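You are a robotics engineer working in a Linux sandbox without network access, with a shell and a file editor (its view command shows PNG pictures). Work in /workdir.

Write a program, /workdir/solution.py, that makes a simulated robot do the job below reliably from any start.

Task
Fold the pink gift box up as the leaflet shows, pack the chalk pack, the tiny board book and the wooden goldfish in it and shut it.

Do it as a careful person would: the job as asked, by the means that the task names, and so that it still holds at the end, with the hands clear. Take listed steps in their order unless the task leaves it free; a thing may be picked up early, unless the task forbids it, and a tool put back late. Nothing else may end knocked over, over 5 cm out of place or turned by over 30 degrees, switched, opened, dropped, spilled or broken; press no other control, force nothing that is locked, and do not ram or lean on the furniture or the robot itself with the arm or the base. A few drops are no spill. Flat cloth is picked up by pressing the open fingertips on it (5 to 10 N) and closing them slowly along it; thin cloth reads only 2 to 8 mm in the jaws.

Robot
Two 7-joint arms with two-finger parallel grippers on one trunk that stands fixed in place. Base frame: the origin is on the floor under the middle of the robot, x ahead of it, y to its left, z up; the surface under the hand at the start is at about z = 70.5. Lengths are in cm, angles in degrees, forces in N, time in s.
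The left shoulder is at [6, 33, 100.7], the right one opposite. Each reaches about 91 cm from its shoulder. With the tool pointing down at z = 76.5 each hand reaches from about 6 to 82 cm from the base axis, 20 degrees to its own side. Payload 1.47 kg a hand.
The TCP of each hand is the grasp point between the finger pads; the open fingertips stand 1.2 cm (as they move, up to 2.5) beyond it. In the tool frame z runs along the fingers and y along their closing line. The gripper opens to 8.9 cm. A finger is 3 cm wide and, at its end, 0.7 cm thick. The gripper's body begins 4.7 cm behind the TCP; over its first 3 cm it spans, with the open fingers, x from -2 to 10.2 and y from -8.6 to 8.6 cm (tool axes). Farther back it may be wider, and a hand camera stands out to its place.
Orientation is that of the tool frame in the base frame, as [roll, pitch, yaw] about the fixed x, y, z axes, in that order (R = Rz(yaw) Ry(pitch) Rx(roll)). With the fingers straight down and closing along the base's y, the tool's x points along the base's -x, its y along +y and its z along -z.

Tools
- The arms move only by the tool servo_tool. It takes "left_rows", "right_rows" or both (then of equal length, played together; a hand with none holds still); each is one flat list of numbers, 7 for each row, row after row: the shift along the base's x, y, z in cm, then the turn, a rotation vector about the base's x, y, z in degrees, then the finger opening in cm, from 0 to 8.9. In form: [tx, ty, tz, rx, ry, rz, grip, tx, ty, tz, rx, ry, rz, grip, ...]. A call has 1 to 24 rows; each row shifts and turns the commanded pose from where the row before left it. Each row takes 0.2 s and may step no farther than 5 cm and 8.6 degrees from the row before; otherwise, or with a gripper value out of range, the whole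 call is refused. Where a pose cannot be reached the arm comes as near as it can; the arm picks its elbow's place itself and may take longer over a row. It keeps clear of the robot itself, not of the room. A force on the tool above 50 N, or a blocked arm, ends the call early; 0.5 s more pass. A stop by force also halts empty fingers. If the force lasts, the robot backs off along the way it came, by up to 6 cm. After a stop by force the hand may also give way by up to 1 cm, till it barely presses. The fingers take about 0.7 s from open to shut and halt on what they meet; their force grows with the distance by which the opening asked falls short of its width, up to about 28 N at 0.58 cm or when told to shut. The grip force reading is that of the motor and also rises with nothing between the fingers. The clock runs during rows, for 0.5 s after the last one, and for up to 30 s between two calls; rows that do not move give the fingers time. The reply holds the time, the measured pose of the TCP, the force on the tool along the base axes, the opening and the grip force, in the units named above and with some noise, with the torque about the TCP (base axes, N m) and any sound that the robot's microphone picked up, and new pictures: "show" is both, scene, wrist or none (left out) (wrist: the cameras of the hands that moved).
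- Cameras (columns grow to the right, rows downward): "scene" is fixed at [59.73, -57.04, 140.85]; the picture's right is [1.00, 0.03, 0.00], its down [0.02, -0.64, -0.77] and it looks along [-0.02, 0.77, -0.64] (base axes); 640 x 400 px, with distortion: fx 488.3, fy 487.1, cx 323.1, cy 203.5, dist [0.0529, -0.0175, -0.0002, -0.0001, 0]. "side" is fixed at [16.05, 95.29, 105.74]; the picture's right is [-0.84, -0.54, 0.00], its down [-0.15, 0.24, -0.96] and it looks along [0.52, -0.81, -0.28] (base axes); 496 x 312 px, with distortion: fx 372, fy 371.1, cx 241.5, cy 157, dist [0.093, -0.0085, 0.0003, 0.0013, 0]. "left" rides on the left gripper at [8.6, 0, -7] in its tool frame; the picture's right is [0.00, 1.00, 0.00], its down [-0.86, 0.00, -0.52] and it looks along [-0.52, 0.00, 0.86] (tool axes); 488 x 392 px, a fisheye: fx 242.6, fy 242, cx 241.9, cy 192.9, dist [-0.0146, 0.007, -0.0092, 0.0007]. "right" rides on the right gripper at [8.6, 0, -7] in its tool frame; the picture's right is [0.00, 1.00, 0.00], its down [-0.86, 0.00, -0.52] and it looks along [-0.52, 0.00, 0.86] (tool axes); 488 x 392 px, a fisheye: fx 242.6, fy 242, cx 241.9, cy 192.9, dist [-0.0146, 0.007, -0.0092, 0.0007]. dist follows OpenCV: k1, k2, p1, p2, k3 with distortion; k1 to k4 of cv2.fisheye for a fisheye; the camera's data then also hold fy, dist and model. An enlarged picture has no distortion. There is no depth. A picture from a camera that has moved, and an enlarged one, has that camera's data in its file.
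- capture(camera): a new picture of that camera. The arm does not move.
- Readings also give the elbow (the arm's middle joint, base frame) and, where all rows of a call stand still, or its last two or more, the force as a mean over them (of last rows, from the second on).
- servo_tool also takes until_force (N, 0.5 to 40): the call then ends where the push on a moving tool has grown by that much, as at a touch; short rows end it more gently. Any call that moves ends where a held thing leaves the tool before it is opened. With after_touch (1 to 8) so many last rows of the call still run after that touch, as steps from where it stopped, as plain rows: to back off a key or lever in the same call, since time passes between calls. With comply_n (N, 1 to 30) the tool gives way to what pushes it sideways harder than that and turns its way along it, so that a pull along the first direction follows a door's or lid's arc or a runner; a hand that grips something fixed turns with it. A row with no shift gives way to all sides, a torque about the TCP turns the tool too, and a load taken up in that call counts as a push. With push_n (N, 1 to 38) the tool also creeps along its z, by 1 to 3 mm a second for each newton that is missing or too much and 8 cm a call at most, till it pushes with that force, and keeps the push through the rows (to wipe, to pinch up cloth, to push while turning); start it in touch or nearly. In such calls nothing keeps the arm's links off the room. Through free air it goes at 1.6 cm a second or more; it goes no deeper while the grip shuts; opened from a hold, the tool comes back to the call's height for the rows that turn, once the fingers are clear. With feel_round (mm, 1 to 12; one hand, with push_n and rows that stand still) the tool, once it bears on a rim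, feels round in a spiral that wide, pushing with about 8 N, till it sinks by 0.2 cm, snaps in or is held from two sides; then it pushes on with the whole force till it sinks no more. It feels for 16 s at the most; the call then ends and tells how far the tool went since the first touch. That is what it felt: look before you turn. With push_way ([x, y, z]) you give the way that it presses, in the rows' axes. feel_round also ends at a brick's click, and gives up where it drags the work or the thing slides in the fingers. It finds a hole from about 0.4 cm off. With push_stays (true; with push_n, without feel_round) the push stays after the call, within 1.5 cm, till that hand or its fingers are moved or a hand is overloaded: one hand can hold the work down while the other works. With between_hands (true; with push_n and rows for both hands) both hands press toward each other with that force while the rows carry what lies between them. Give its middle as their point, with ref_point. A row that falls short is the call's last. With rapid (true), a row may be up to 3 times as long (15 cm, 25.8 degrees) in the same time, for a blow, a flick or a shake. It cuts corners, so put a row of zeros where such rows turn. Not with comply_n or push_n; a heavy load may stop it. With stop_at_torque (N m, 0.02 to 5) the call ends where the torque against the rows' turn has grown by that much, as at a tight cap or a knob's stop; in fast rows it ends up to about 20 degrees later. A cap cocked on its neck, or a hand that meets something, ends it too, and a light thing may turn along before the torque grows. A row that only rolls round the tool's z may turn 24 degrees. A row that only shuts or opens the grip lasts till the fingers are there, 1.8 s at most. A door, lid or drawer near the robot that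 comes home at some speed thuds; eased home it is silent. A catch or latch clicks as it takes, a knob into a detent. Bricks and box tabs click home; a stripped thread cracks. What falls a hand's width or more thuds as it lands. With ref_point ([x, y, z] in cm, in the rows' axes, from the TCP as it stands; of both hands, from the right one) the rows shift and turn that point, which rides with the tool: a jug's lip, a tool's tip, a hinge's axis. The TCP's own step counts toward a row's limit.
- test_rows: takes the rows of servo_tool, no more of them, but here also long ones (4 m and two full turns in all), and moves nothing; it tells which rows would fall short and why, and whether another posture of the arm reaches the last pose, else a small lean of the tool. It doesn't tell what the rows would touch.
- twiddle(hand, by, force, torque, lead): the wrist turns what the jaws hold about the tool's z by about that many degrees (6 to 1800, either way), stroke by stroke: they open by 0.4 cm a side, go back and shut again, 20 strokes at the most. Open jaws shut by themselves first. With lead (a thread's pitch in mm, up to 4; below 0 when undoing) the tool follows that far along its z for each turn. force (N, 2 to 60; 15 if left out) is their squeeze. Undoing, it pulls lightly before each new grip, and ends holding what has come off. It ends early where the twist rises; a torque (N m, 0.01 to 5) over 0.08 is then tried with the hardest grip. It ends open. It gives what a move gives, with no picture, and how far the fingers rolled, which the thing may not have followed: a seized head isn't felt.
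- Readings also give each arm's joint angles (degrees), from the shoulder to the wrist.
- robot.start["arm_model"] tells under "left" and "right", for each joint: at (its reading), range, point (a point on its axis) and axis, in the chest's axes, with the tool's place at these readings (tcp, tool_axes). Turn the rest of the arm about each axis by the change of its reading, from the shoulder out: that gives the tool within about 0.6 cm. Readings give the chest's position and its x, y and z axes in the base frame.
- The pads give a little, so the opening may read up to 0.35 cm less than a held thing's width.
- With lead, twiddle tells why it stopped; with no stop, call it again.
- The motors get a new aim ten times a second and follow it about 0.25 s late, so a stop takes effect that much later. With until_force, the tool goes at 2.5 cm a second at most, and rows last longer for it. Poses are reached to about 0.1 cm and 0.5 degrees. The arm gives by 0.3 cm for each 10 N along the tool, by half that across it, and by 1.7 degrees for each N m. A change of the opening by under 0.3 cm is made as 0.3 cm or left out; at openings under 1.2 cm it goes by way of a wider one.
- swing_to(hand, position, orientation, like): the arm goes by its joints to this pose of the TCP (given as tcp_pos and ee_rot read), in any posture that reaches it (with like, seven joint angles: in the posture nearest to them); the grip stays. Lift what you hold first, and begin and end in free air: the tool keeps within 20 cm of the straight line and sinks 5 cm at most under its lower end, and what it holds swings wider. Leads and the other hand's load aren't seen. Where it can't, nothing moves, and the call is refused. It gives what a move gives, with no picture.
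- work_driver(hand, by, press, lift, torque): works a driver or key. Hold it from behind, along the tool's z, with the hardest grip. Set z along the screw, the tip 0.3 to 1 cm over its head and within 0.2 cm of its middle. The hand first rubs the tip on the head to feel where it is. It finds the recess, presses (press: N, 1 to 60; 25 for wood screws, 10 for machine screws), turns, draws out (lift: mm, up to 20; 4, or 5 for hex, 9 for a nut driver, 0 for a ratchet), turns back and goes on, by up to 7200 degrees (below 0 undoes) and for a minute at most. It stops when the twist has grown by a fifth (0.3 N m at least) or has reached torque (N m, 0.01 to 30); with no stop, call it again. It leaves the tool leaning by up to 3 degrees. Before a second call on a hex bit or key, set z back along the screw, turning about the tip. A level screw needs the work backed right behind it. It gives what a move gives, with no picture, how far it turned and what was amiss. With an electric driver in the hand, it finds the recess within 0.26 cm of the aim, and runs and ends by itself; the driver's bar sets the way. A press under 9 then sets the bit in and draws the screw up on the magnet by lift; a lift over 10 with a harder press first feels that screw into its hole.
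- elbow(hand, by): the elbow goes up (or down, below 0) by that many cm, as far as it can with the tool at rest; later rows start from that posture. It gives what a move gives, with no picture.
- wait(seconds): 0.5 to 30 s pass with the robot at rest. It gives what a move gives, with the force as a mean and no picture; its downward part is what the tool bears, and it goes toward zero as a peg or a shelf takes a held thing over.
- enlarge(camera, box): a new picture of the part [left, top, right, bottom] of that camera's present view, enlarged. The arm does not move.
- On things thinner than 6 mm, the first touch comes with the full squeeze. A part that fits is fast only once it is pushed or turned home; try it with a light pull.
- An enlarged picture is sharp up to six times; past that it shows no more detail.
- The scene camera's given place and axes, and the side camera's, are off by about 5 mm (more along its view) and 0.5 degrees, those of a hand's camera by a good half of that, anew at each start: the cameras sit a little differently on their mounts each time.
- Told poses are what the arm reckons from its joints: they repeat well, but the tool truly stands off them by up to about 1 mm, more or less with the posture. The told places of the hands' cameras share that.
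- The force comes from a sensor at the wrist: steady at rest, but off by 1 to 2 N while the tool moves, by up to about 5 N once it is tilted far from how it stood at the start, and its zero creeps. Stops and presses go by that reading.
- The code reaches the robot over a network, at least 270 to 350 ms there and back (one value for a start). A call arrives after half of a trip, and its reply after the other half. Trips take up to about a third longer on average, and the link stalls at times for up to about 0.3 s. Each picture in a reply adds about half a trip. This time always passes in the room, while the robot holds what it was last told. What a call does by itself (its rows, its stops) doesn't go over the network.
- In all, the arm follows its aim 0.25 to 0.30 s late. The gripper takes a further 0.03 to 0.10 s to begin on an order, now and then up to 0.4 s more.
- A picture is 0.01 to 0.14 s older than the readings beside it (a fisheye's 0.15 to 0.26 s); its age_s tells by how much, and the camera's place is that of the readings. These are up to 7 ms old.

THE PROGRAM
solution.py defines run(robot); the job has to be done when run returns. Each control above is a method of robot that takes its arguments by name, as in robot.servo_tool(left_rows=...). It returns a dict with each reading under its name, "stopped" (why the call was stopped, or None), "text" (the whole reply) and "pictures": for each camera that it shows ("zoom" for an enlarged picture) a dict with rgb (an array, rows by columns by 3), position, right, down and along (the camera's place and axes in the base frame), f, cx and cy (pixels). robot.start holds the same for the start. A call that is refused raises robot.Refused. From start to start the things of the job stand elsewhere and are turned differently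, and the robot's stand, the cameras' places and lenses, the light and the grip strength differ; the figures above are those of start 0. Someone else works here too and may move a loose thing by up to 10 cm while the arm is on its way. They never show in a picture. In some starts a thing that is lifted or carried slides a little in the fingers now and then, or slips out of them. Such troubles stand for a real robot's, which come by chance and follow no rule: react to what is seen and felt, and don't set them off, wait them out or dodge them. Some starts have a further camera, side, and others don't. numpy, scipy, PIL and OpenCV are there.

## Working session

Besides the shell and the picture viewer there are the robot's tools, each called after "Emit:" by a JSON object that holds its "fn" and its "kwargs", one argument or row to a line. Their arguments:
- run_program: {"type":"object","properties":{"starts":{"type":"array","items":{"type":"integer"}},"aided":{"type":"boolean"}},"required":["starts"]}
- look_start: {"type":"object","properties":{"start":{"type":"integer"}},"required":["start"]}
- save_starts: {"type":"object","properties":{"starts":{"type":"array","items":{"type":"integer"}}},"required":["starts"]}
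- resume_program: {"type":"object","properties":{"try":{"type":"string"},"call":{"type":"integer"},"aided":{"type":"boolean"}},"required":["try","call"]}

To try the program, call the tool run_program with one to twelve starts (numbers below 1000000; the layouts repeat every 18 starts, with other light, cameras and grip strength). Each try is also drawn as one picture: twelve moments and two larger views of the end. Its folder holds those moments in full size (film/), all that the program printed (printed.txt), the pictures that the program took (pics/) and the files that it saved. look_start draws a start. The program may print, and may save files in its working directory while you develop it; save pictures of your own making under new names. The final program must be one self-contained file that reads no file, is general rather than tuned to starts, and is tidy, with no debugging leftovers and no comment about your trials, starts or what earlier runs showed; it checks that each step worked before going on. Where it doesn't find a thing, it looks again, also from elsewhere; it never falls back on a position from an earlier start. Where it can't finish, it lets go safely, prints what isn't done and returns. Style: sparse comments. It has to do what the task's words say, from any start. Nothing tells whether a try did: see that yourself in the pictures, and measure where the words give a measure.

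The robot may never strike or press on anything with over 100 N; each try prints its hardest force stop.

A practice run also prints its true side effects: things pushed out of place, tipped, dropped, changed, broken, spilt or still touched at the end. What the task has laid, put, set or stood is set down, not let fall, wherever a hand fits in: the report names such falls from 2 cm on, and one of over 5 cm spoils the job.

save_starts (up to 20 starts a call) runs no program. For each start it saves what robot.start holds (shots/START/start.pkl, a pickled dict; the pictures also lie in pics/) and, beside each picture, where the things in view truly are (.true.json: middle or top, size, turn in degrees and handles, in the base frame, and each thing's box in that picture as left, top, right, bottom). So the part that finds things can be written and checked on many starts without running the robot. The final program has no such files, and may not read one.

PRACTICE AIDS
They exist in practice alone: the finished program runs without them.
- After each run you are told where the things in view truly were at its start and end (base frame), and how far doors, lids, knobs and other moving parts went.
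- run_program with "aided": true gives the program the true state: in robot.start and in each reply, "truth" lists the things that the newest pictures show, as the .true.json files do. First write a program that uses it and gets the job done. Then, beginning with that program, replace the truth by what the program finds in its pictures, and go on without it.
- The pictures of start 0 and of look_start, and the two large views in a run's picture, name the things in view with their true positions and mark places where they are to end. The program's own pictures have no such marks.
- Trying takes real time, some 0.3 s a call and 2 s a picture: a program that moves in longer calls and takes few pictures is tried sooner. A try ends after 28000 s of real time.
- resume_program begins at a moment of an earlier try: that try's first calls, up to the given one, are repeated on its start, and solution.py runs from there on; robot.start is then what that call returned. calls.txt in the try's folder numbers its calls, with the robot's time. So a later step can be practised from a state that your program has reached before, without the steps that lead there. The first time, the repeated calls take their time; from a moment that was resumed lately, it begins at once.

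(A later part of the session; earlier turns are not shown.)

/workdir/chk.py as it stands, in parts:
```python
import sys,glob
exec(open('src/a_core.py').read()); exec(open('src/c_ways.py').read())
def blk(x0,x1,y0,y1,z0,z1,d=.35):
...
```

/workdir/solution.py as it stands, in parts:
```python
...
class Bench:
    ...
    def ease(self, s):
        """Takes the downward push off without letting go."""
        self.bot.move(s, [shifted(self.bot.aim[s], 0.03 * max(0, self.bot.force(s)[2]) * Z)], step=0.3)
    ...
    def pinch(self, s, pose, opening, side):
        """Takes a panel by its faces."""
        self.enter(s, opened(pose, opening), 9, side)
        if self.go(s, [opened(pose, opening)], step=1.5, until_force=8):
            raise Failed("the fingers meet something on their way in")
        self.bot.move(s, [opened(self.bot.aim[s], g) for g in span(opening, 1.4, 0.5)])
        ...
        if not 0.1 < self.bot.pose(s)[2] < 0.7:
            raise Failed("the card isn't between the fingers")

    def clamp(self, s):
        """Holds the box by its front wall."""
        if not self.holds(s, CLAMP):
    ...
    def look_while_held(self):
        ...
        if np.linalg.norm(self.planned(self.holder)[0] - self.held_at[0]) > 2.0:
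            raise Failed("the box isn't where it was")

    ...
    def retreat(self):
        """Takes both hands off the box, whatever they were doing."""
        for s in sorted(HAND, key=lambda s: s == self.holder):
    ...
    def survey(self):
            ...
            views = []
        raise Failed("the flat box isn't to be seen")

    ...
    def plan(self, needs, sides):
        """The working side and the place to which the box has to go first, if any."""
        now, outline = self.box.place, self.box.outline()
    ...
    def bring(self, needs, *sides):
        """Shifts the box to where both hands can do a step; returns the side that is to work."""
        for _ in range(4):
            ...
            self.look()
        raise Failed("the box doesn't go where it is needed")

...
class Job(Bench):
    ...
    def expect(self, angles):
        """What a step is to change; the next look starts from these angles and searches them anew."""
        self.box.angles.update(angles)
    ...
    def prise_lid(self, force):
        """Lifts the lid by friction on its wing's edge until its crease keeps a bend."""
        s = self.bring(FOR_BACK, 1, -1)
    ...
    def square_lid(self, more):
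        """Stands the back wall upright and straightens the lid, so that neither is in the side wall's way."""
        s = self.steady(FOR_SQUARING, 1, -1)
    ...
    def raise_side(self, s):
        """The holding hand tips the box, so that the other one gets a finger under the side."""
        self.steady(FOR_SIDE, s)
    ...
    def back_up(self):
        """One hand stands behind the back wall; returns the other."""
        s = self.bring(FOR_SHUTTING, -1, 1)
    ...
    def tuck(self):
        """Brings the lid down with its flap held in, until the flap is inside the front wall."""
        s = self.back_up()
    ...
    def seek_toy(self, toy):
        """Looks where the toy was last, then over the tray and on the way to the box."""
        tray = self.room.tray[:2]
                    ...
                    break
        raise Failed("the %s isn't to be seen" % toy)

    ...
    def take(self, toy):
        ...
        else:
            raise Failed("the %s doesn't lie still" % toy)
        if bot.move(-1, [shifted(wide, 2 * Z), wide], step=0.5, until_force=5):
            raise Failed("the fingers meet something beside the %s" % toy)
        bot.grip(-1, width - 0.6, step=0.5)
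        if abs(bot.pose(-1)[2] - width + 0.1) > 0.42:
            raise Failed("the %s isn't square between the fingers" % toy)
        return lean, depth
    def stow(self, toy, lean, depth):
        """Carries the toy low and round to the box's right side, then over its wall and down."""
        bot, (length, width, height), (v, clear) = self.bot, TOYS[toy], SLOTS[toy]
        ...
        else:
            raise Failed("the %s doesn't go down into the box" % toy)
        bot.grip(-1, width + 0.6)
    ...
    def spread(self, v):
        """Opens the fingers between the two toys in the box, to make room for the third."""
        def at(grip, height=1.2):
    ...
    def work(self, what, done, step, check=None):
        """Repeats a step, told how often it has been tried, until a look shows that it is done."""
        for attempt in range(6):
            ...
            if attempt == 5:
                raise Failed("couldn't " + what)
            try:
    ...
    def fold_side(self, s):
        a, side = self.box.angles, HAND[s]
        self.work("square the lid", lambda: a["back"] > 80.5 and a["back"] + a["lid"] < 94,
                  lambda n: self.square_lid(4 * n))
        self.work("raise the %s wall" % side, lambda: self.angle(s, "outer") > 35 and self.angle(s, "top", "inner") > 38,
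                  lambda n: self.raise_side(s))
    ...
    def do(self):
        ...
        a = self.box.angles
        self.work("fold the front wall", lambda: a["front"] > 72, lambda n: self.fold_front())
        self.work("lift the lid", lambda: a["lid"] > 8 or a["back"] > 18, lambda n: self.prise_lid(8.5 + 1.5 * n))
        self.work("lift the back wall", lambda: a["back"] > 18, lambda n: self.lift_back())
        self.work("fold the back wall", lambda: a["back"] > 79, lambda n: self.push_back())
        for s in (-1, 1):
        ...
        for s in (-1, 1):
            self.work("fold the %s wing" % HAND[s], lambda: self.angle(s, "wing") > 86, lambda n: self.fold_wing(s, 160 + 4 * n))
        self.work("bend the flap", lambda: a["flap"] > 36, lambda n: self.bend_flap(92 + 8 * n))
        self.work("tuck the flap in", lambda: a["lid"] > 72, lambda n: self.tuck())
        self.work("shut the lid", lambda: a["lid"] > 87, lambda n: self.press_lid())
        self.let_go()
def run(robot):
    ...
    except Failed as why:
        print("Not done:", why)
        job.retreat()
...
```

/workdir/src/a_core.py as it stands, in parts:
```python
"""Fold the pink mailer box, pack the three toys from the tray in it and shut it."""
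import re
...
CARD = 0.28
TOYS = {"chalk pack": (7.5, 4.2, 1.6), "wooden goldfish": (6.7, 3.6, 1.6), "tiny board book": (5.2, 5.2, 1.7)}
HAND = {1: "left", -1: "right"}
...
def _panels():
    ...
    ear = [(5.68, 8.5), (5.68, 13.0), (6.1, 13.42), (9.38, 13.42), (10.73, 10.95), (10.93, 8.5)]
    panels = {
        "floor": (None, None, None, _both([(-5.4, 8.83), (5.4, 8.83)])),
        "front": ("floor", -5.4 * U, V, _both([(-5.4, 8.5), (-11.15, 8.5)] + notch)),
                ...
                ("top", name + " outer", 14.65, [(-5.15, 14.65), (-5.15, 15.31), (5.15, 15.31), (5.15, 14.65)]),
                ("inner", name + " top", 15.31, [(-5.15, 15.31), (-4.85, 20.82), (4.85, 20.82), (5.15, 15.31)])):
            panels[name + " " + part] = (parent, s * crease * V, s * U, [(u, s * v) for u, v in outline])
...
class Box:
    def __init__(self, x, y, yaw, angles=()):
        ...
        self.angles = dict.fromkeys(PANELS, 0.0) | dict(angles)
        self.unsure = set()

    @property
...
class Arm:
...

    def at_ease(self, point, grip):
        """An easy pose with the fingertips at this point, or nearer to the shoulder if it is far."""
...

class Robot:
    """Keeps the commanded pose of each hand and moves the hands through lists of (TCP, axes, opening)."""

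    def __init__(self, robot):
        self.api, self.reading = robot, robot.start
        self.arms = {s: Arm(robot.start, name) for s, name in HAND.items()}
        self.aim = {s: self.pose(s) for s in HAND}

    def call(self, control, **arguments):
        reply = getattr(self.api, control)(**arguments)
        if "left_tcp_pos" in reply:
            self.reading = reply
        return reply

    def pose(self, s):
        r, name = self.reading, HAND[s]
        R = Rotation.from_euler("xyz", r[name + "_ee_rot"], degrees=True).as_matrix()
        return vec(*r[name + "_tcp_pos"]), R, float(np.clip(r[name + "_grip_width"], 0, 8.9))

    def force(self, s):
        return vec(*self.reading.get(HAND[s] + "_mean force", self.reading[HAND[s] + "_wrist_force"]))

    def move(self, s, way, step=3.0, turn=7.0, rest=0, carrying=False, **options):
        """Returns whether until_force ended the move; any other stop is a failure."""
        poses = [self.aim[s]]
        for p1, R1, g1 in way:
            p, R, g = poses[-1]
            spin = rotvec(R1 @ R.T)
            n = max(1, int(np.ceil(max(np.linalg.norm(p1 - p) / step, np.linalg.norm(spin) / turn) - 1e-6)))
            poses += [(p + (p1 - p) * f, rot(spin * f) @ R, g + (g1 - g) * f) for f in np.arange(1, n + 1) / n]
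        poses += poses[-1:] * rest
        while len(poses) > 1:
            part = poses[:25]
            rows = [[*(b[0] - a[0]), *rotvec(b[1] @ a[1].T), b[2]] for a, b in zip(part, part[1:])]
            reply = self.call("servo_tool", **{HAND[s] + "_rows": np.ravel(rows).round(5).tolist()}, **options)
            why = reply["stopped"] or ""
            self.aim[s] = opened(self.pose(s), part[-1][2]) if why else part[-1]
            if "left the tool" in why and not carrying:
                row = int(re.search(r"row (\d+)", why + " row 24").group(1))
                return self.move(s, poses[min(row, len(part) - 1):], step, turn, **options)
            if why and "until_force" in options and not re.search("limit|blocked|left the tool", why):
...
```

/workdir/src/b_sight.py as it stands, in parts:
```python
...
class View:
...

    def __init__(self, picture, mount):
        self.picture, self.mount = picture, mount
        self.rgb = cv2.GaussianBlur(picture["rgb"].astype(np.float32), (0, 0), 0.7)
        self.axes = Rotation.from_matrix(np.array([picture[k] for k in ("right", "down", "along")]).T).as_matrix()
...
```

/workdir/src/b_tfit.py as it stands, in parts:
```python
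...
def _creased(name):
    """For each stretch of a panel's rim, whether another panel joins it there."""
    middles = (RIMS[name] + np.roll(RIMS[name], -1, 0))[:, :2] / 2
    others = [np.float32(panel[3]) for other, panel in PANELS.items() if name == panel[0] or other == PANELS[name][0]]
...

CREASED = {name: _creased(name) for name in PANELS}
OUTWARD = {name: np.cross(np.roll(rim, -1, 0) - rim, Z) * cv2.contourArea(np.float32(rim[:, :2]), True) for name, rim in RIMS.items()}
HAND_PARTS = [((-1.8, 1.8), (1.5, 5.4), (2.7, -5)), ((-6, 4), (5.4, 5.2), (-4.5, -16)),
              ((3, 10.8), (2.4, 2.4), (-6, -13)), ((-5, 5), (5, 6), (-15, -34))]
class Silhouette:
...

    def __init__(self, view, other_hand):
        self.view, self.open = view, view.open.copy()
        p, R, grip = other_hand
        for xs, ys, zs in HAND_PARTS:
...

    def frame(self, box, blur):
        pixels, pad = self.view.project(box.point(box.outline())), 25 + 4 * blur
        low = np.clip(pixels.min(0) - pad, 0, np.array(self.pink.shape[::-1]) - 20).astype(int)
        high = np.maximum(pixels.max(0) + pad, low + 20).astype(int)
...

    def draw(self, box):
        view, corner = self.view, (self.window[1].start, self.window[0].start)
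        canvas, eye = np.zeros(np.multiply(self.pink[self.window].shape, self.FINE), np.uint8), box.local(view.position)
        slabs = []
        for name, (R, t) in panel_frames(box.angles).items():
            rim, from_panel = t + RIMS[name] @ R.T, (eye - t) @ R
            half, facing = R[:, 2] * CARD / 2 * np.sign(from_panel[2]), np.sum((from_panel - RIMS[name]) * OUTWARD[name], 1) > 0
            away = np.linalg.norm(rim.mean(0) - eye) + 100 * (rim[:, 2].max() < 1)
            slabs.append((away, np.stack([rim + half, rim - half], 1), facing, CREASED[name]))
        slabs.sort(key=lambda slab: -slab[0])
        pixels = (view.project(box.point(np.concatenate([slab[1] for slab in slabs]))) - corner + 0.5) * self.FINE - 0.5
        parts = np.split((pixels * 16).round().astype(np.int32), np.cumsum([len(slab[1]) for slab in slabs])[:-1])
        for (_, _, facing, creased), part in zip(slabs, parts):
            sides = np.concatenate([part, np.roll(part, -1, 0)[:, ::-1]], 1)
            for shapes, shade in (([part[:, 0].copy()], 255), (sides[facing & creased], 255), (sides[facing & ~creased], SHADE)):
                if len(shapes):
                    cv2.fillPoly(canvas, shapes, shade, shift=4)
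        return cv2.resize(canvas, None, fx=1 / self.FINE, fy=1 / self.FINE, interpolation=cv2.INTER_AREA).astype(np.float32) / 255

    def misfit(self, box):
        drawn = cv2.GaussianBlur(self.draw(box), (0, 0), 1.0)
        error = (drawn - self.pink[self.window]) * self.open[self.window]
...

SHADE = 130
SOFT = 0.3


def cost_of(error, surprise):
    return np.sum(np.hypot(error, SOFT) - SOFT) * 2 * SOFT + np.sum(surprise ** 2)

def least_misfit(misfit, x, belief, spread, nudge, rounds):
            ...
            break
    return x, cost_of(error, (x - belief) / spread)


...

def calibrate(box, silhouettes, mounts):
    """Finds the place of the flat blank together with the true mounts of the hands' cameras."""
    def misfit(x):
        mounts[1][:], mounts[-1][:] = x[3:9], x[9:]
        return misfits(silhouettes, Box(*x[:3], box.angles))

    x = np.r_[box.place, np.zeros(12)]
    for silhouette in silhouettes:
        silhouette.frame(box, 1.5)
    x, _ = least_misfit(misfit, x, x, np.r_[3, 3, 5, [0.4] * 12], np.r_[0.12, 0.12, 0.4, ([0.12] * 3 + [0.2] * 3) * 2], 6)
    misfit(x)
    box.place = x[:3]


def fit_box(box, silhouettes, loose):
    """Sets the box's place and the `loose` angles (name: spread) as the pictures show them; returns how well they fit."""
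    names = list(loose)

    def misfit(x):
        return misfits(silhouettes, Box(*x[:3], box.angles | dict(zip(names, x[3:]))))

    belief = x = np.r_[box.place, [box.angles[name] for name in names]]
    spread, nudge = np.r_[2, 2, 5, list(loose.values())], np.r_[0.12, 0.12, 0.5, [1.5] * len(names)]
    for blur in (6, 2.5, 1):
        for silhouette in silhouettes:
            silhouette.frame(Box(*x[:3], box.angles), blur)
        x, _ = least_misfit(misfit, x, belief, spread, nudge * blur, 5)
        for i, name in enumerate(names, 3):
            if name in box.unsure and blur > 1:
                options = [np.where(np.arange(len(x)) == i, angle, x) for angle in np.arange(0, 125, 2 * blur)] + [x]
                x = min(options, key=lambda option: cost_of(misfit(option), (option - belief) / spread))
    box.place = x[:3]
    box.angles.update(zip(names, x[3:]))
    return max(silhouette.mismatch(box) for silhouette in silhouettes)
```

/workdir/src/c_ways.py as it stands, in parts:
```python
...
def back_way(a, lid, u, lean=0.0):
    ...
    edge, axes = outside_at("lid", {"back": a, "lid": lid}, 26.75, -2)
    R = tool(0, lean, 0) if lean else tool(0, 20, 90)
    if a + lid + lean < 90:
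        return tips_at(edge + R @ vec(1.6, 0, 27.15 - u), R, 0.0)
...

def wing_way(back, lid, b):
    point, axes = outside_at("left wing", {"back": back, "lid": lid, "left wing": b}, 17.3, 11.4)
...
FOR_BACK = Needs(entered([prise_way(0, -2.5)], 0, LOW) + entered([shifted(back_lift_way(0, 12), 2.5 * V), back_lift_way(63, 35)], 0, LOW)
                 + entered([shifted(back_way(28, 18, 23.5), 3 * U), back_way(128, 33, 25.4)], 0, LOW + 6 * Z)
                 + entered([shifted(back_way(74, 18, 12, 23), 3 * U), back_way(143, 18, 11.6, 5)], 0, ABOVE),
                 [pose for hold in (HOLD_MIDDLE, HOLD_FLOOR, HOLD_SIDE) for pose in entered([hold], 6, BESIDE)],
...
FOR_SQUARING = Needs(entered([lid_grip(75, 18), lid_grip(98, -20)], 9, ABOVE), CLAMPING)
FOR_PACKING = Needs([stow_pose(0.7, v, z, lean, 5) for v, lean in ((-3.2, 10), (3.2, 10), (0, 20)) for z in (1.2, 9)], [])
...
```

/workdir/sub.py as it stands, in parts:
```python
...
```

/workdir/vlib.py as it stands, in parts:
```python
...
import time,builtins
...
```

View /workdir/v/m.jpg

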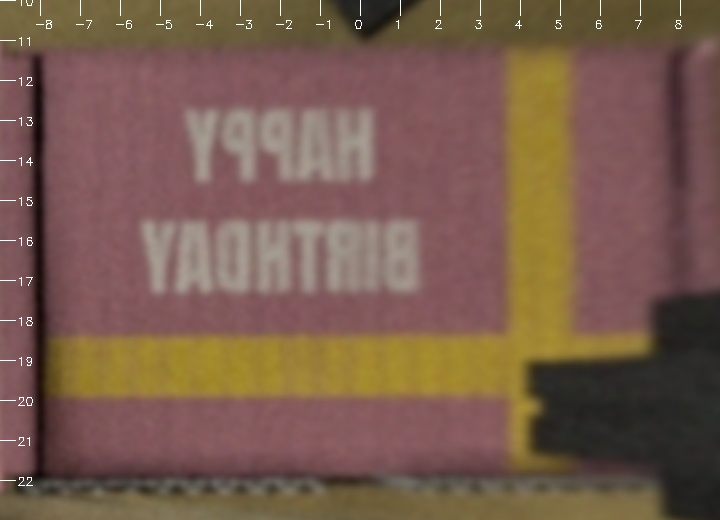

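```bash
cd /workdir; python3 - <<'E'
from sub import sub
s=open('src/b_tfit.py').read()
a=s.index("    def draw(self"); b=s.index("    def misfit(self")
s=s[:a]+'''    def draw(self, box):
        eye, slabs = box.local(self.view.position), []
        for name, (R, t) in panel_frames(box.angles).items():
            rim, seen_from = RIMS[name], (eye - t) @ R
            half, facing = Z * CARD / 2 * np.sign(seen_from[2]), np.sum((seen_from - rim) * OUTWARD[name], 1) > 0
            sides = np.stack([rim + half, rim - half, FOLLOWING[name] - half, FOLLOWING[name] + half], 1)
            shapes = [(rim[None] + half, 255), (sides[facing & CREASED[name]], 255), (sides[facing & ~CREASED[name]], SHADE)]
            shapes += [(mark[None] + half, shade) for mark, shade in MARKS.get((name, half[2] > 0), ())]
            middle = t + R @ rim.mean(0)
            slabs.append((np.linalg.norm(middle - eye) + 100 * (middle[2] < 0.7), [(t + points @ R.T, shade) for points, shade in shapes]))
        shapes = [shape for _, shapes in sorted(slabs, key=lambda slab: -slab[0]) for shape in shapes if len(shape[0])]
        pixels = self.view.project(box.point(np.concatenate([points.reshape(-1, 3) for points, _ in shapes])))
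        pixels = (((pixels - (self.window[1].start, self.window[0].start) + 0.5) * self.FINE - 0.5) * 16).round().astype(np.int32)
        canvas = np.zeros(np.multiply(self.pink[self.window].shape, self.FINE), np.uint8)
        for (points, shade), part in zip(shapes, np.split(pixels, np.cumsum([points.size // 3 for points, _ in shapes]))):
            cv2.fillPoly(canvas, part.reshape(len(points), -1, 2), shade, shift=4)
        return cv2.resize(canvas, None, fx=1 / self.FINE, fy=1 / self.FINE, interpolation=cv2.INTER_AREA).astype(np.float32) / 255

'''+s[b:]
s=s.replace("(RIMS[name] + np.roll(RIMS[name], -1, 0))","(RIMS[name] + FOLLOWING[name])").replace("np.cross(np.roll(rim, -1, 0) - rim, Z)","np.cross(FOLLOWING[name] - rim, Z)")
s=s.replace("CREASED = {","""def _mark(u0, u1, v0, v1, shade):
    return _rim([(u0, v0), (u1, v0), (u1, v1), (u0, v1)], 3.0), shade


MARKS = {("floor", True): [_mark(1.75 * a, 3.95 * a, 7.95 * b, 8.3 * b, 0) for a in (1, -1) for b in (1, -1)],
         ("lid", False): [_mark(18.2, 19.8, -7.8, 7.8, 0), _mark(11.2, 21.5, 3.85, 5.5, 0),
                          _mark(12.6, 14.4, -4.2, 0.5, 110), _mark(15.4, 17.2, -5.3, 1.6, 110)]}
FOLLOWING = {name: np.roll(rim, -1, 0) for name, rim in RIMS.items()}
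CREASED = {""",1)
s=s.replace("drawn = cv2.GaussianBlur(self.draw(box), (0, 0), 1.0)","drawn = np.maximum(0, (cv2.GaussianBlur(self.draw(box), (0, 0), BLUR) - TRIM) / (1 - TRIM))").replace("SOFT = 0.3\n","SOFT = 0.3\nTRIM = 0.15\nBLUR = 1.0\n")
open('src/b_tfit.py','w').write(s)
sub('a_core.py',("""[(-5.15, 15.31), (-4.85, 20.82), (4.85, 20.82), (5.15, 15.31)])):""","""inner + [(-u, v) for u, v in inner[::-1]])):"""),
("    panels = {\n","    inner = [(-5.15, 15.31), (-4.85, 20.82), (-3.85, 20.82), (-3.65, 21.1), (-2.05, 21.1), (-1.85, 20.82)]\n    panels = {\n"))
E
cat > vo.py <<'E'
import vlib
from vlib import *
Ls=prep('058')
for trim,shade,blur in eval(sys.argv[1]):
  vlib.TRIM,vlib.SHADE,vlib.BLUR=trim,shade,blur
  M={1:np.zeros(6),-1:np.zeros(6)}; out=''
  for h in (1,-1):
    S=[(sil(L,k,M),Box(*L['place'],L['angles'])) for L in [Ls[i-1] for i in (2,3,4,6,8,11,12,14,16,17,18)] for k,p in enumerate(L['pictures']) if p['hand']==h]
    for s,b in S: s.frame(b,1.2)
    def mf(x):
        M[h][:]=x; return np.concatenate([s.misfit(b) for s,b in S])
    x,c=least_misfit(mf,np.zeros(6),np.zeros(6),np.ones(6),np.array([.12]*3+[.2]*3),8); out+=' %s %.0f'%(x,c/len(S))
  M={1:np.zeros(6),-1:np.zeros(6)}; L=Ls[1]; b=Box(*L['place']); calibrate(b,[sil(L,k,M) for k in range(5)],M)
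  print(trim,shade,blur,out,'\n   self     ',M[1],M[-1],b.place-L['place'])
E
python3 vo.py "[(0,130,1.),(.15,130,1.),(.3,130,1.),(.15,60,1.),(.3,130,1.4),(.15,130,.7)]"
```

```text
0 130 1.0  [ 0.2   0.23 -0.07 -0.38 -0.18  0.09] 163 [-0.44  0.15  0.6  -0.25  0.2   0.24] 129 
   self      [-0.08  0.28  0.1  -0.27  0.25  0.12] [-0.21  0.06  0.69 -0.26 -0.03 -0.07] [ 0.   -0.05  0.15]
0.15 130 1.0  [ 0.17  0.23  0.06 -0.28 -0.12  0.1 ] 160 [-0.42  0.05  0.71 -0.31  0.15  0.18] 117 
   self      [-0.13  0.26  0.24 -0.23  0.31  0.16] [-0.22  0.09  0.84 -0.16 -0.04 -0.06] [-0.   -0.05  0.16]
0.3 130 1.0  [ 0.14  0.21  0.17 -0.29 -0.05  0.11] 162 [-0.43  0.09  0.85 -0.17  0.16  0.19] 106 
   self      [ 0.05  0.27  0.33 -0.15  0.05  0.15] [-0.22  0.15  0.95 -0.02 -0.09  0.07] [-0.01 -0.04  0.01]
0.15 60 1.0  [ 0.07  0.22  0.13 -0.26  0.03  0.21] 160 [-0.39  0.09  0.82 -0.23  0.09  0.18] 105 
   self      [-0.06  0.29  0.26 -0.19  0.18  0.2 ] [-0.21  0.12  0.86 -0.14 -0.08  0.03] [-0.02 -0.04  0.05]
0.3 130 1.4  [ 0.18  0.25  0.25 -0.18 -0.1   0.06] 160 [-0.43  0.14  0.94 -0.07  0.14  0.21] 99 
   self      [-0.06  0.25  0.43 -0.16  0.23  0.11] [-0.19  0.07  1.02 -0.09 -0.06 -0.1 ] [-0.02 -0.04  0.15]
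0.15 130 0.7  [ 0.18  0.22  0.03 -0.33 -0.13  0.1 ] 167 [-0.42  0.11  0.71 -0.25  0.15  0.19] 125 
   self      [-0.04  0.27  0.21 -0.23  0.12  0.31] [-0.14  0.1   0.8  -0.16 -0.21  0.11] [-0.01 -0.05 -0.09]
```

```bash
cd /workdir; grep -c swing_to runs/058_start2/calls.txt; rm -rf src_v3; cp -r src src_v3; python3 - <<'E'
s=open('src/a_core.py').read()
a=s.index("    def at_ease(")
s=s[:a].rstrip()+'''


class Robot:
    """Collects the hands' ways, as lists of (TCP, axes, opening), and plays them in as few calls as it can."""

    def __init__(self, robot):
        self.api, self.reading = robot, robot.start
        self.arms = {s: Arm(robot.start, name) for s, name in HAND.items()}
        self.queue = {s: [] for s in HAND}
        self.sent = {s: self.measured(s) for s in HAND}
        self.carrying = False

    def call(self, control, **arguments):
        self.reading = getattr(self.api, control)(**arguments)
        return self.reading

    def measured(self, s):
        r, name = self.reading, HAND[s]
        R = Rotation.from_euler("xyz", r[name + "_ee_rot"], degrees=True).as_matrix()
        return vec(*r[name + "_tcp_pos"]), R, float(np.clip(r[name + "_grip_width"], 0, 8.9))

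    def aim(self, s):
        return self.queue[s][-1] if self.queue[s] else self.sent[s]

    def pose(self, s):
        self.play()
        return self.measured(s)

    def force(self, s):
        self.play()
        return vec(*self.reading.get(HAND[s] + "_mean force", self.reading[HAND[s] + "_wrist_force"]))

    def move(self, s, way, step=3.0, turn=7.0, rest=0, together=False, **options):
        """A move with options of the servo tool is played at once; it returns whether until_force ended it."""
        if options or self.queue[-s] and not together:
            self.play()
        for p1, R1, g1 in way:
            p, R, g = self.aim(s)
            spin = rotvec(R1 @ R.T)
            n = max(1, int(np.ceil(max(np.linalg.norm(p1 - p) / step, np.linalg.norm(spin) / turn) - 1e-6)))
            self.queue[s] += [(p + (p1 - p) * f, rot(spin * f) @ R, g + (g1 - g) * f) for f in np.arange(1, n + 1) / n]
        self.queue[s] += [self.aim(s)] * rest
        return bool(options) and self.play(**options)

    def play(self, show="none", **options):
        count = max(map(len, self.queue.values()))
        ways = {s: way + way[-1:] * (count - len(way)) for s, way in self.queue.items() if way}
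        self.queue, first = {s: [] for s in HAND}, 0
        while first < count:
            last, rows = min(count, first + 24), {}
            for s, way in ways.items():
                steps = [[*(b[0] - a[0]), *rotvec(b[1] @ a[1].T), b[2]] for a, b in zip([self.sent[s]] + way[first:], way[first:last])]
                rows[HAND[s] + "_rows"] = np.ravel(steps).round(5).tolist()
            reply = self.call("servo_tool", **rows, **options, **({"show": show} if last == count and show != "none" else {}))
            why = reply["stopped"] or ""
            for s, way in ways.items():
                missed = "out of reach" in reply["text"] and np.linalg.norm(self.measured(s)[0] - way[last - 1][0]) > 1.2
                self.sent[s] = opened(self.measured(s), way[last - 1][2]) if why else way[last - 1]
                if missed and not why:
                    raise Failed("the %s hand can't reach" % HAND[s])
            if "left the tool" in why and not self.carrying:
                row = int(re.search(r"row (\\d+)", why + " row 24").group(1))
                for s, way in ways.items():
                    self.move(s, way[min(first + row, last) - 1:], 4.5, 8.4, together=True)
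                return self.play(show, **options)
            if why and "until_force" in options and not re.search("limit|blocked|left the tool", why):
                return True
            if why:
                raise Failed(why.split(" (the readings")[0])
            first = last
        return False

    def stay(self, s, rows, **options):
        return self.move(s, [], rest=rows, **options)

    def grip(self, s, opening, step=9.0):
        self.move(s, [opened(self.aim(s), g) for g in span(self.aim(s)[2], opening, step)[1:]], rest=2)

    def wait(self, seconds):
        self.play()
        self.call("wait", seconds=seconds)

    def settle(self, *hands, show="none"):
        """In free air a hand is where it is told to be, whatever a push or a stop has added to its aim."""
        for s in hands:
            self.stay(s, 2, together=True)
        self.play(show)
        self.sent.update({s: opened(self.measured(s), self.sent[s][2]) for s in hands})

    def straighten(self, s):
        """Takes the arm back to its elbow-up posture if it has wandered off; only well clear of things."""
        p, R, _ = self.pose(s)
        natural, miss = self.arms[s].solve([(p, R)])
        if miss[0] < 0.1 and np.abs(natural[0] - self.reading[HAND[s] + "_joint angles"]).max() > 35:
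            try:
                self.call("swing_to", hand=HAND[s], position=p.tolist(), like=natural[0].tolist(),
                          orientation=Rotation.from_matrix(R).as_euler("xyz", degrees=True).tolist())
            except self.api.Refused:
                return
            self.settle(s)

    def glide(self, s, pose, together=False):
        """A move in free air: it rises early, sinks late and turns the wrist the way round in which it has room."""
        arm, ends = self.arms[s], (self.aim(s), pose)
        (a, b), (tilt0, tilt1) = map(tips_of, ends), (tilt_of(end[1]) for end in ends)
        twist0, twist1 = (arm.twist(tips_of(end), end[1]) for end in ends)
        corner = vec(*min(a, b, key=lambda point: point[2])[:2], max(a[2], b[2]))
        length = 2 * max(np.linalg.norm(corner - a), np.linalg.norm(corner - b))
        sweep = twist1 - twist0 + azimuth(b - arm.shoulder) - azimuth(a - arm.shoulder)
        n, way = int(max(length / 4.6, np.hypot(np.linalg.norm(tilt1 - tilt0), sweep) / 7.3)) + 1, []
        for f in np.arange(1, n + 1) / n:
            point = (1 - f) ** 2 * a + 2 * f * (1 - f) * corner + f ** 2 * b
            yaw = azimuth(point - arm.shoulder) + twist0 + (twist1 - twist0) * f
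            way.append(tips_at(point, rot(tilt0 + (tilt1 - tilt0) * f) @ tool(yaw), ends[0][2] + (pose[2] - ends[0][2]) * f))
        self.move(s, way, step=4.95, turn=8.55, together=together)
'''
open('src/a_core.py','w').write(s)

s=open('src/b_tfit.py').read()
s=s.replace("\nSHADE = 130\nSOFT = 0.3\nTRIM = 0.15\nBLUR = 1.0\n","").replace("SHADE)]","90)]").replace("np.maximum(0, (cv2.GaussianBlur(self.draw(box), (0, 0), BLUR) - TRIM) / (1 - TRIM))","np.maximum(0, 1.25 * cv2.GaussianBlur(self.draw(box), (0, 0), 1.15) - 0.25)")
s=s.replace("HAND_PARTS =","SOFT = 0.3\nHAND_PARTS =",1)
s=s.replace("""    def frame(self, box, blur):
        pixels, pad = self.view.project(box.point(box.outline())), 25 + 4 * blur
""","""    def frame(self, box, blur):
        pixels, pad = self.view.project(box.point(box.outline())), 12 + 2 * blur ** 2
""")
a=s.index("def calibrate(")
s=s[:a]+'''def calibrate(box, silhouettes, mounts):
    """Finds the place of the flat blank together with the true mounts of the hands' cameras."""
    def misfit(x):
        mounts[1][:], mounts[-1][:] = x[3:9], x[9:]
        return misfits(silhouettes, Box(*x[:3]))

    x = belief = np.r_[box.place, np.zeros(12)]
    for blur in (3, 1.2):
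        for silhouette in silhouettes:
            silhouette.frame(box, blur)
        nudge = blur * np.r_[0.1, 0.1, 0.35, ([0.1] * 3 + [0.17] * 3) * 2]
        x, _ = least_misfit(misfit, x, belief, np.r_[3, 3, 5, [0.3] * 12], nudge, 3)
    misfit(x)
    box.place = x[:3]
    return max(silhouette.mismatch(box) for silhouette in silhouettes)


def fit_box(box, silhouettes, loose):
    """The box as the pictures show it, and the cost of that fit. `loose` gives the angles that may be off, and by how much."""
    names = list(loose)

    def box_of(x):
        return Box(*x[:3], box.angles | dict(zip(names, x[3:])))

    def misfit(x):
        return misfits(silhouettes, box_of(x))

    belief = x = np.r_[box.place, [box.angles[name] for name in names]]
    spread, nudge = np.r_[2, 2, 5, list(loose.values())], np.r_[0.12, 0.12, 0.5, [1.5] * len(names)]
    for blur in (5, 2.2, 1):
        for silhouette in silhouettes:
            silhouette.frame(box_of(x), blur)
        for i in 3 + np.flatnonzero(spread[3:] > 10) if blur > 1 else ():
            options = [np.where(np.arange(len(x)) == i, angle, x) for angle in np.arange(0, 121, 2 * blur)] + [x]
            x = min(options, key=lambda option: cost_of(misfit(option), (option - belief) / spread))
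        x, _ = least_misfit(misfit, x, belief, spread, nudge * blur, 4)
    return box_of(x)


def search_box(box, silhouettes):
    """The best of a coarse grid of places round the last one."""
    for silhouette in silhouettes:
        silhouette.frame(box, 8)
    shifts = [(x, y, yaw) for x in span(-12, 12, 3) for y in span(-12, 12, 3) for yaw in (-24, 0, 24)]
    return best_of([Box(*(box.place + shift), box.angles) for shift in shifts], silhouettes)


def best_of(boxes, silhouettes):
    return min(boxes, key=lambda box: cost_of(misfits(silhouettes, box), 0))
'''
s=s.replace("and the cost of that fit. `loose`","`loose`").replace("show it, `loose`","show it; `loose`")
s=s.replace("    return x, cost_of(error, (x - belief) / spread)\n","    return x\n").replace("x, _ = least_misfit","x = least_misfit")
open('src/b_tfit.py','w').write(s)
from sub import sub
sub('a_core.py',("        self.unsure = set()\n",""))
sub('b_sight.py',("""    def __init__(self, picture, mount):
        self.picture, self.mount = picture, mount
""","""    def __init__(self, picture, mount, other_hand):
        self.picture, self.mount, self.other_hand = picture, mount, other_hand
"""))
sub('b_tfit.py',("def __init__(self, view, other_hand):","def __init__(self, view):"),("p, R, grip = other_hand","p, R, grip = view.other_hand"))
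E
cat > src/d_ops.py <<'E'


# ---------------------------------------------------------------- looking, holding and shifting the box

DOWN = [0, 0, -1]


class Bench:
    def __init__(self, robot):
        self.bot = Robot(robot)
        self.mounts = {s: np.zeros(6) for s in HAND}
        self.box = self.room = None
        self.before, self.seated, self.tolerated = {}, set(), {}
        self.holder, self.held_at, self.pressing = None, None, False

    def go(self, s, way, **options):
        return self.bot.move(s, self.box.world(way, s), **options)

    def glide(self, s, pose, **options):
        self.bot.glide(s, self.box.world([pose], s)[0], **options)

    def planned(self, s):
        p, R, grip = self.bot.aim(s)
        M = np.eye(3) if s > 0 else FLIP
        return M @ self.box.local(p), M @ self.box.axes.T @ R @ M, grip

    def reaches(self, s, way, box=None, margin=0.7):
        return not self.bot.arms[s].shortfall((box or self.box).world(way, s), margin).any()

    def enter(self, s, pose, by, side):
        """Brings the hand from free air to `by` short of the pose."""
        far, near = porch(pose, by, side)
        self.glide(s, far)
        self.go(s, [near])

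    def leave(self, s, by, side):
        far, near = porch(self.planned(s), by, side)
        self.go(s, [near], step=2.0)
        self.go(s, [far], step=3.5)

    def lift(self, s, by):
        self.bot.move(s, [shifted(self.bot.aim(s), by * Z)], step=0.5)

    # looking

    def views(self, *hands):
        self.bot.settle(*hands, show="wrist")
        return [View(self.bot.reading["pictures"][HAND[s]], self.mounts[s], self.bot.measured(-s)) for s in hands]

    def outlook(self, s, choices, height=33.0, away=21.0, box=None):
        """The first of these sides from which the hand can look at the box with ease."""
        poses = [(box or self.box).world([look_pose(around, height, away + more)], s)[0] for more in (0, 8) for around in choices]
        wound = np.abs([self.bot.arms[s].twist(p, R) for p, R, _ in poses]) - 135
        return poses[np.argmin(self.bot.arms[s].shortfall(poses, 2.0) + np.maximum(0, wound) / 10)]

    def stand_back(self, s, box=None):
        self.bot.glide(s, self.outlook(s, USUAL, away=31.0, box=box))

    def survey(self):
        """Finds the blank and what lies round it, and calibrates the hands' cameras on the blank."""
        for x, y in ((54, 38), (46, 48), (62, 28), (54, 38)):
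            for s in HAND:
                self.bot.glide(s, (vec(x, y if s > 0 else y - 48, TABLE + 37), tool(70 * s), 8.9), together=True)
            wide = self.views(1, -1)
            place = find_blank(wide)
            if place is None:
                continue
            self.box, views = Box(*place), wide[:]
            for choices, height, away in (((65, 80, 50, 95), 23.0, 23.0), (USUAL, 33.0, 21.0)):
                for s in HAND:
                    self.bot.straighten(s)
                for s in HAND:
                    self.bot.glide(s, self.outlook(s, choices, height, away), together=True)
                views += self.views(1, -1)
            if calibrate(self.box, [Silhouette(view) for view in views], self.mounts) < 0.04:
                self.room = Room(wide, self.box.place)
                return wide
            for mount in self.mounts.values():
                mount[:] = 0
        raise Failed("the flat box isn't to be seen")

    def expect(self, angles):
        """What a step is to change; the next look starts from these angles and searches them anew."""
        self.before = {name: self.box.angles[name] for name in angles} | self.before
        self.box.angles.update(angles)

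    def update(self, views):
        """Fits the box to new pictures; returns whether they show it."""
        silhouettes, angles = [Silhouette(view) for view in views], self.box.angles
        springy = ["lid", "flap"] + ["back"] * (len(self.seated) < 2) + ["front"] * (len(self.seated) < 2 and self.held_at is not CLAMP)
        springy += [HAND[s] + " " + part for s in HAND if s not in self.seated for part in ("outer", "top", "inner")]
        loose = {name: 4 for name in springy if angles[name]} | dict.fromkeys(self.before, 25)
        box = fit_box(self.box, silhouettes, loose)
        if any(abs(box.angles[name] - angles[name]) > 9 for name in self.before):
            box = best_of([box, fit_box(Box(*self.box.place, angles | self.before), silhouettes, loose)], silhouettes)
        if max(silhouette.mismatch(box) for silhouette in silhouettes) > 0.05:
            box = fit_box(search_box(self.box, silhouettes), silhouettes, dict.fromkeys(loose, 25))
            if max(silhouette.mismatch(box) for silhouette in silhouettes) > 0.08:
                return False
        self.box, self.before = box, {}
        return True

    def look(self):
        free = sorted((s for s in HAND if s != self.holder), key=lambda s: not self.bot.queue[s])
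        for choices, height in ((USUAL, 33.0), ((75, 60, 90, 45), 38.0), ((150, 165, 110, 200), 38.0)):
            for s in free:
                pose = self.outlook(s, choices, height)
                if np.linalg.norm(pose[0] - self.bot.aim(s)[0]) > 2.5:
                    self.bot.glide(s, pose)
            if self.update(self.views(*free)):
                for s in free:
                    self.bot.straighten(s)
                return
        raise Failed("the box isn't to be seen")

    # holding

    def holds(self, s, pose):
        if self.holder == s and self.held_at is pose:
            return True
        self.let_go()
        return False

    def now_holding(self, s, pose):
        self.holder, self.held_at = s, pose
        self.look()
        if np.linalg.norm((self.planned(s)[0] - pose[0])[:2]) > 2.0:
            raise Failed("the box isn't where it was")

    def hold_down(self, s, pose, force, side=BESIDE):
        if self.holds(s, pose):
            return
        self.enter(s, shifted(pose, 2 * Z), 2.5, side)
        if self.go(s, [shifted(pose, 2 * Z), shifted(pose, 0.3 * Z)], step=1.0, until_force=8):
            raise Failed("the fingers meet something above the card")
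        self.bot.stay(s, 10, push_n=force, push_way=DOWN, push_stays=True)
        slack = self.bot.force(s) * (1, 1, 0) / 35
        if np.linalg.norm(slack) > 0.05:
            self.bot.move(s, [shifted(self.bot.aim(s), slack)], rest=3, push_n=force, push_way=DOWN, push_stays=True)
        self.now_holding(s, pose)

    def pinch(self, s, pose, opening, side):
        """Takes a panel by its faces."""
        self.enter(s, opened(pose, opening), 7, side)
        if self.go(s, [opened(pose, opening)], step=1.5, until_force=8):
            raise Failed("the fingers meet something on their way in")
        self.bot.grip(s, 1.4, step=0.6)
        self.bot.grip(s, 0.0)
        self.bot.stay(s, 1)
        if not 0.1 < self.bot.pose(s)[2] < 0.7:
            raise Failed("the card isn't between the fingers")

    def clamp(self, s):
        """Holds the box by its front wall."""
        if not self.holds(s, CLAMP):
            lean = np.clip(90 - self.box.angles["front"], -10, 20)
            self.pinch(s, CLAMP, 3.5 + 0.15 * abs(lean), BESIDE)
            self.box.angles["front"] = 90
            self.now_holding(s, CLAMP)

    def press(self):
        if not self.pressing:
            self.bot.stay(self.holder, 7, push_n=9, push_way=DOWN, push_stays=True)
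        self.pressing = True

    def ease(self):
        """Takes the downward push off without letting go."""
        if self.pressing:
            self.lift(self.holder, 0.03 * max(0, self.bot.force(self.holder)[2]) + 0.05)
            self.bot.settle(self.holder)
        self.pressing = False

    def let_go(self):
        s, pinching = self.holder, self.held_at is CLAMP or self.held_at is not None and self.held_at[2] == CARD
        if s is None:
            return
        self.ease()
        side = LOW if self.held_at is DRAG else BESIDE
        self.holder = self.held_at = None
        if pinching:
            self.bot.grip(s, 4.0)
        else:
            self.lift(s, 1.5)
        self.leave(s, 8 if pinching else 4, side)
        if not pinching:
            self.bot.settle(s)

    def retreat(self):
        """Takes both hands off the box, whatever they were doing."""
        self.bot.carrying = False
        for s in sorted(HAND, key=lambda s: s == self.holder):
            try:
                if s == self.holder:
                    self.let_go()
                elif tips_of(self.bot.pose(s))[2] < TABLE + HIGH - 1:
                    width = self.bot.pose(s)[2]
                    if self.bot.aim(s)[2] < width - 0.1:
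                        self.bot.grip(s, min(8.9, width + 2.5))
                    self.leave(s, 8, ABOVE)
                self.bot.settle(s)
            except Failed:
                self.bot.sent[s] = self.bot.measured(s)

    # shifting

    def plan(self, needs, sides):
        """The working side and the place to which the box has to go first, if any."""
        now, outline = self.box.place, self.box.outline()

        def lack(s, places, margin):
            return needs.lack_of_room(s, places, self.room, margin) + needs.lack_of_reach(s, places, self.bot.arms, margin)

        here = {s: lack(s, now[None], 0)[0] for s in sides}
        if min(here.values()) <= self.tolerated.get((needs, sides), 0):
            return min(sides, key=here.get), None
        places = np.array([(self.room.edge + x, y, yaw) for x in np.arange(1.5, 15) for y in range(4, 42, 2) for yaw in range(-48, 55, 6)])
        least = min(0.8, self.room.clearance(self.box.point(outline)).min())
        crowded = sum(np.maximum(0, wanted - self.room.clearance(placed(outline, now + (places - now) * f)).min(1))
                      for f, wanted in ((0.25, least), (0.5, least), (0.75, least), (1, 2.0)))
        effort = np.linalg.norm(places[:, :2] - now[:2], axis=1) / 20 + (abs(places[:, 2] - now[2]) + abs(places[:, 2] - 5)) / 80
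        best = (np.inf, None, None)
        for s in sides:
            cost = effort + 0.5 * sides.index(s) + 5 * (crowded + needs.lack_of_room(s, places, self.room, 1))
            for batch in np.array_split(np.argsort(cost)[:1600], 20):
                if cost[batch[0]] >= best[0]:
                    break
                total = cost[batch] + 5 * needs.lack_of_reach(s, places[batch], self.bot.arms, 1)
                if total.min() < best[0]:
                    best = (total.min(), s, places[batch[total.argmin()]])
        _, s, goal = best
        there = lack(s, goal[None], 0)[0]
        self.tolerated[needs, sides] = there + 0.5 * (there > 0)
        return s, goal if there < here[s] - 0.1 else None

    def bring(self, needs, *sides):
        """Shifts the box to where both hands can do a step; returns the side that is to work."""
        for _ in range(4):
            s, goal = self.plan(needs, sides)
            if goal is None:
                return s
            if self.box.angles["front"] < 60:
                self.drag(goal)
            else:
                hands = [self.holder] * (self.held_at is CLAMP) + [-s] * needs.clamped
                able = [h for h in hands if all(self.reaches(h, [CLAMP], box) for box in (self.box, Box(*goal)))]
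                self.slide((able + [1])[0], goal)
            self.look()
        raise Failed("the box doesn't go where it is needed")

    def take_along(self, goal, **options):
        """The holding hand takes the box to the goal; the other one keeps out of the way."""
        s, start = self.holder, self.box.place
        pose = self.planned(s)
        if s * (start[1] - goal[1]) > 2 or abs(goal[2] - start[2]) > 15:
            self.stand_back(-s, Box(*(goal + start) / 2))
        self.bot.move(s, [Box(*(start + (goal - start) * f)).world([pose], s)[0] for f in span(0, 1, 0.25)[1:]], **options)
        self.box.place = goal

    def drag(self, goal):
        if not self.holds(1, DRAG):
            self.stand_back(-1)
            self.hold_down(1, DRAG, 12, LOW)
        way = goal - self.box.place
        beyond = np.r_[way[:2] * (0.05 + 0.6 / max(1.0, np.linalg.norm(way[:2]))), 0.15 * way[2]]
        self.take_along(goal + beyond, step=0.9, turn=3, rest=2, push_n=12, push_way=DOWN)
        self.box.place = goal
        self.let_go()

    def slide(self, s, goal):
        self.clamp(s)
        self.ease()
        self.take_along(goal, step=1.2, turn=3.5)


# ---------------------------------------------------------------- the steps of the job

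SLOTS = {"chalk pack": (2.9, 0.0), "wooden goldfish": (-3.2, 0.0), "tiny board book": (-0.3, 0.9)}


class Job(Bench):
    def __init__(self, robot):
        super().__init__(robot)
        self.toys, self.packed = {}, {}

    def angle(self, *parts, side=None):
        return sum(self.box.angles[HAND[side] + " " + part if side else part] for part in parts)

    def expect_side(self, s, **angles):
        self.expect({HAND[s] + " " + part.replace("_", " "): angle for part, angle in angles.items()})

    def fold_front(self):
        s = self.bring(FOR_FRONT, 1, -1)
        self.hold_down(-s, HOLD_MIDDLE, 22)
        first = max(0, self.angle("front") - 20)
        outside = shifted(front_way(first), -2 * U)
        self.expect({"front": 81})
        self.enter(s, outside, 2, LOW)
        self.go(s, [outside] + [front_way(a) for a in span(first, 148, 6)], step=0.8, rest=2)
        self.bot.wait(4)
        self.go(s, [front_way(a) for a in span(148, 68, 10)], step=1.2)
        self.leave(s, 5, LOW)

    def prise_lid(self, force):
        """Lifts the lid by friction on its wing's edge until its crease keeps a bend."""
        def push(lid):
            return dict(push_n=force, push_way=(self.box.axes @ (-rot(-lid * V) @ WING_OUTWARD * (1, s, 1))).tolist())

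        s = self.bring(FOR_BACK, 1, -1)
        self.hold_down(-s, HOLD_MIDDLE, 22)
        beside = prise_way(0, -0.8)
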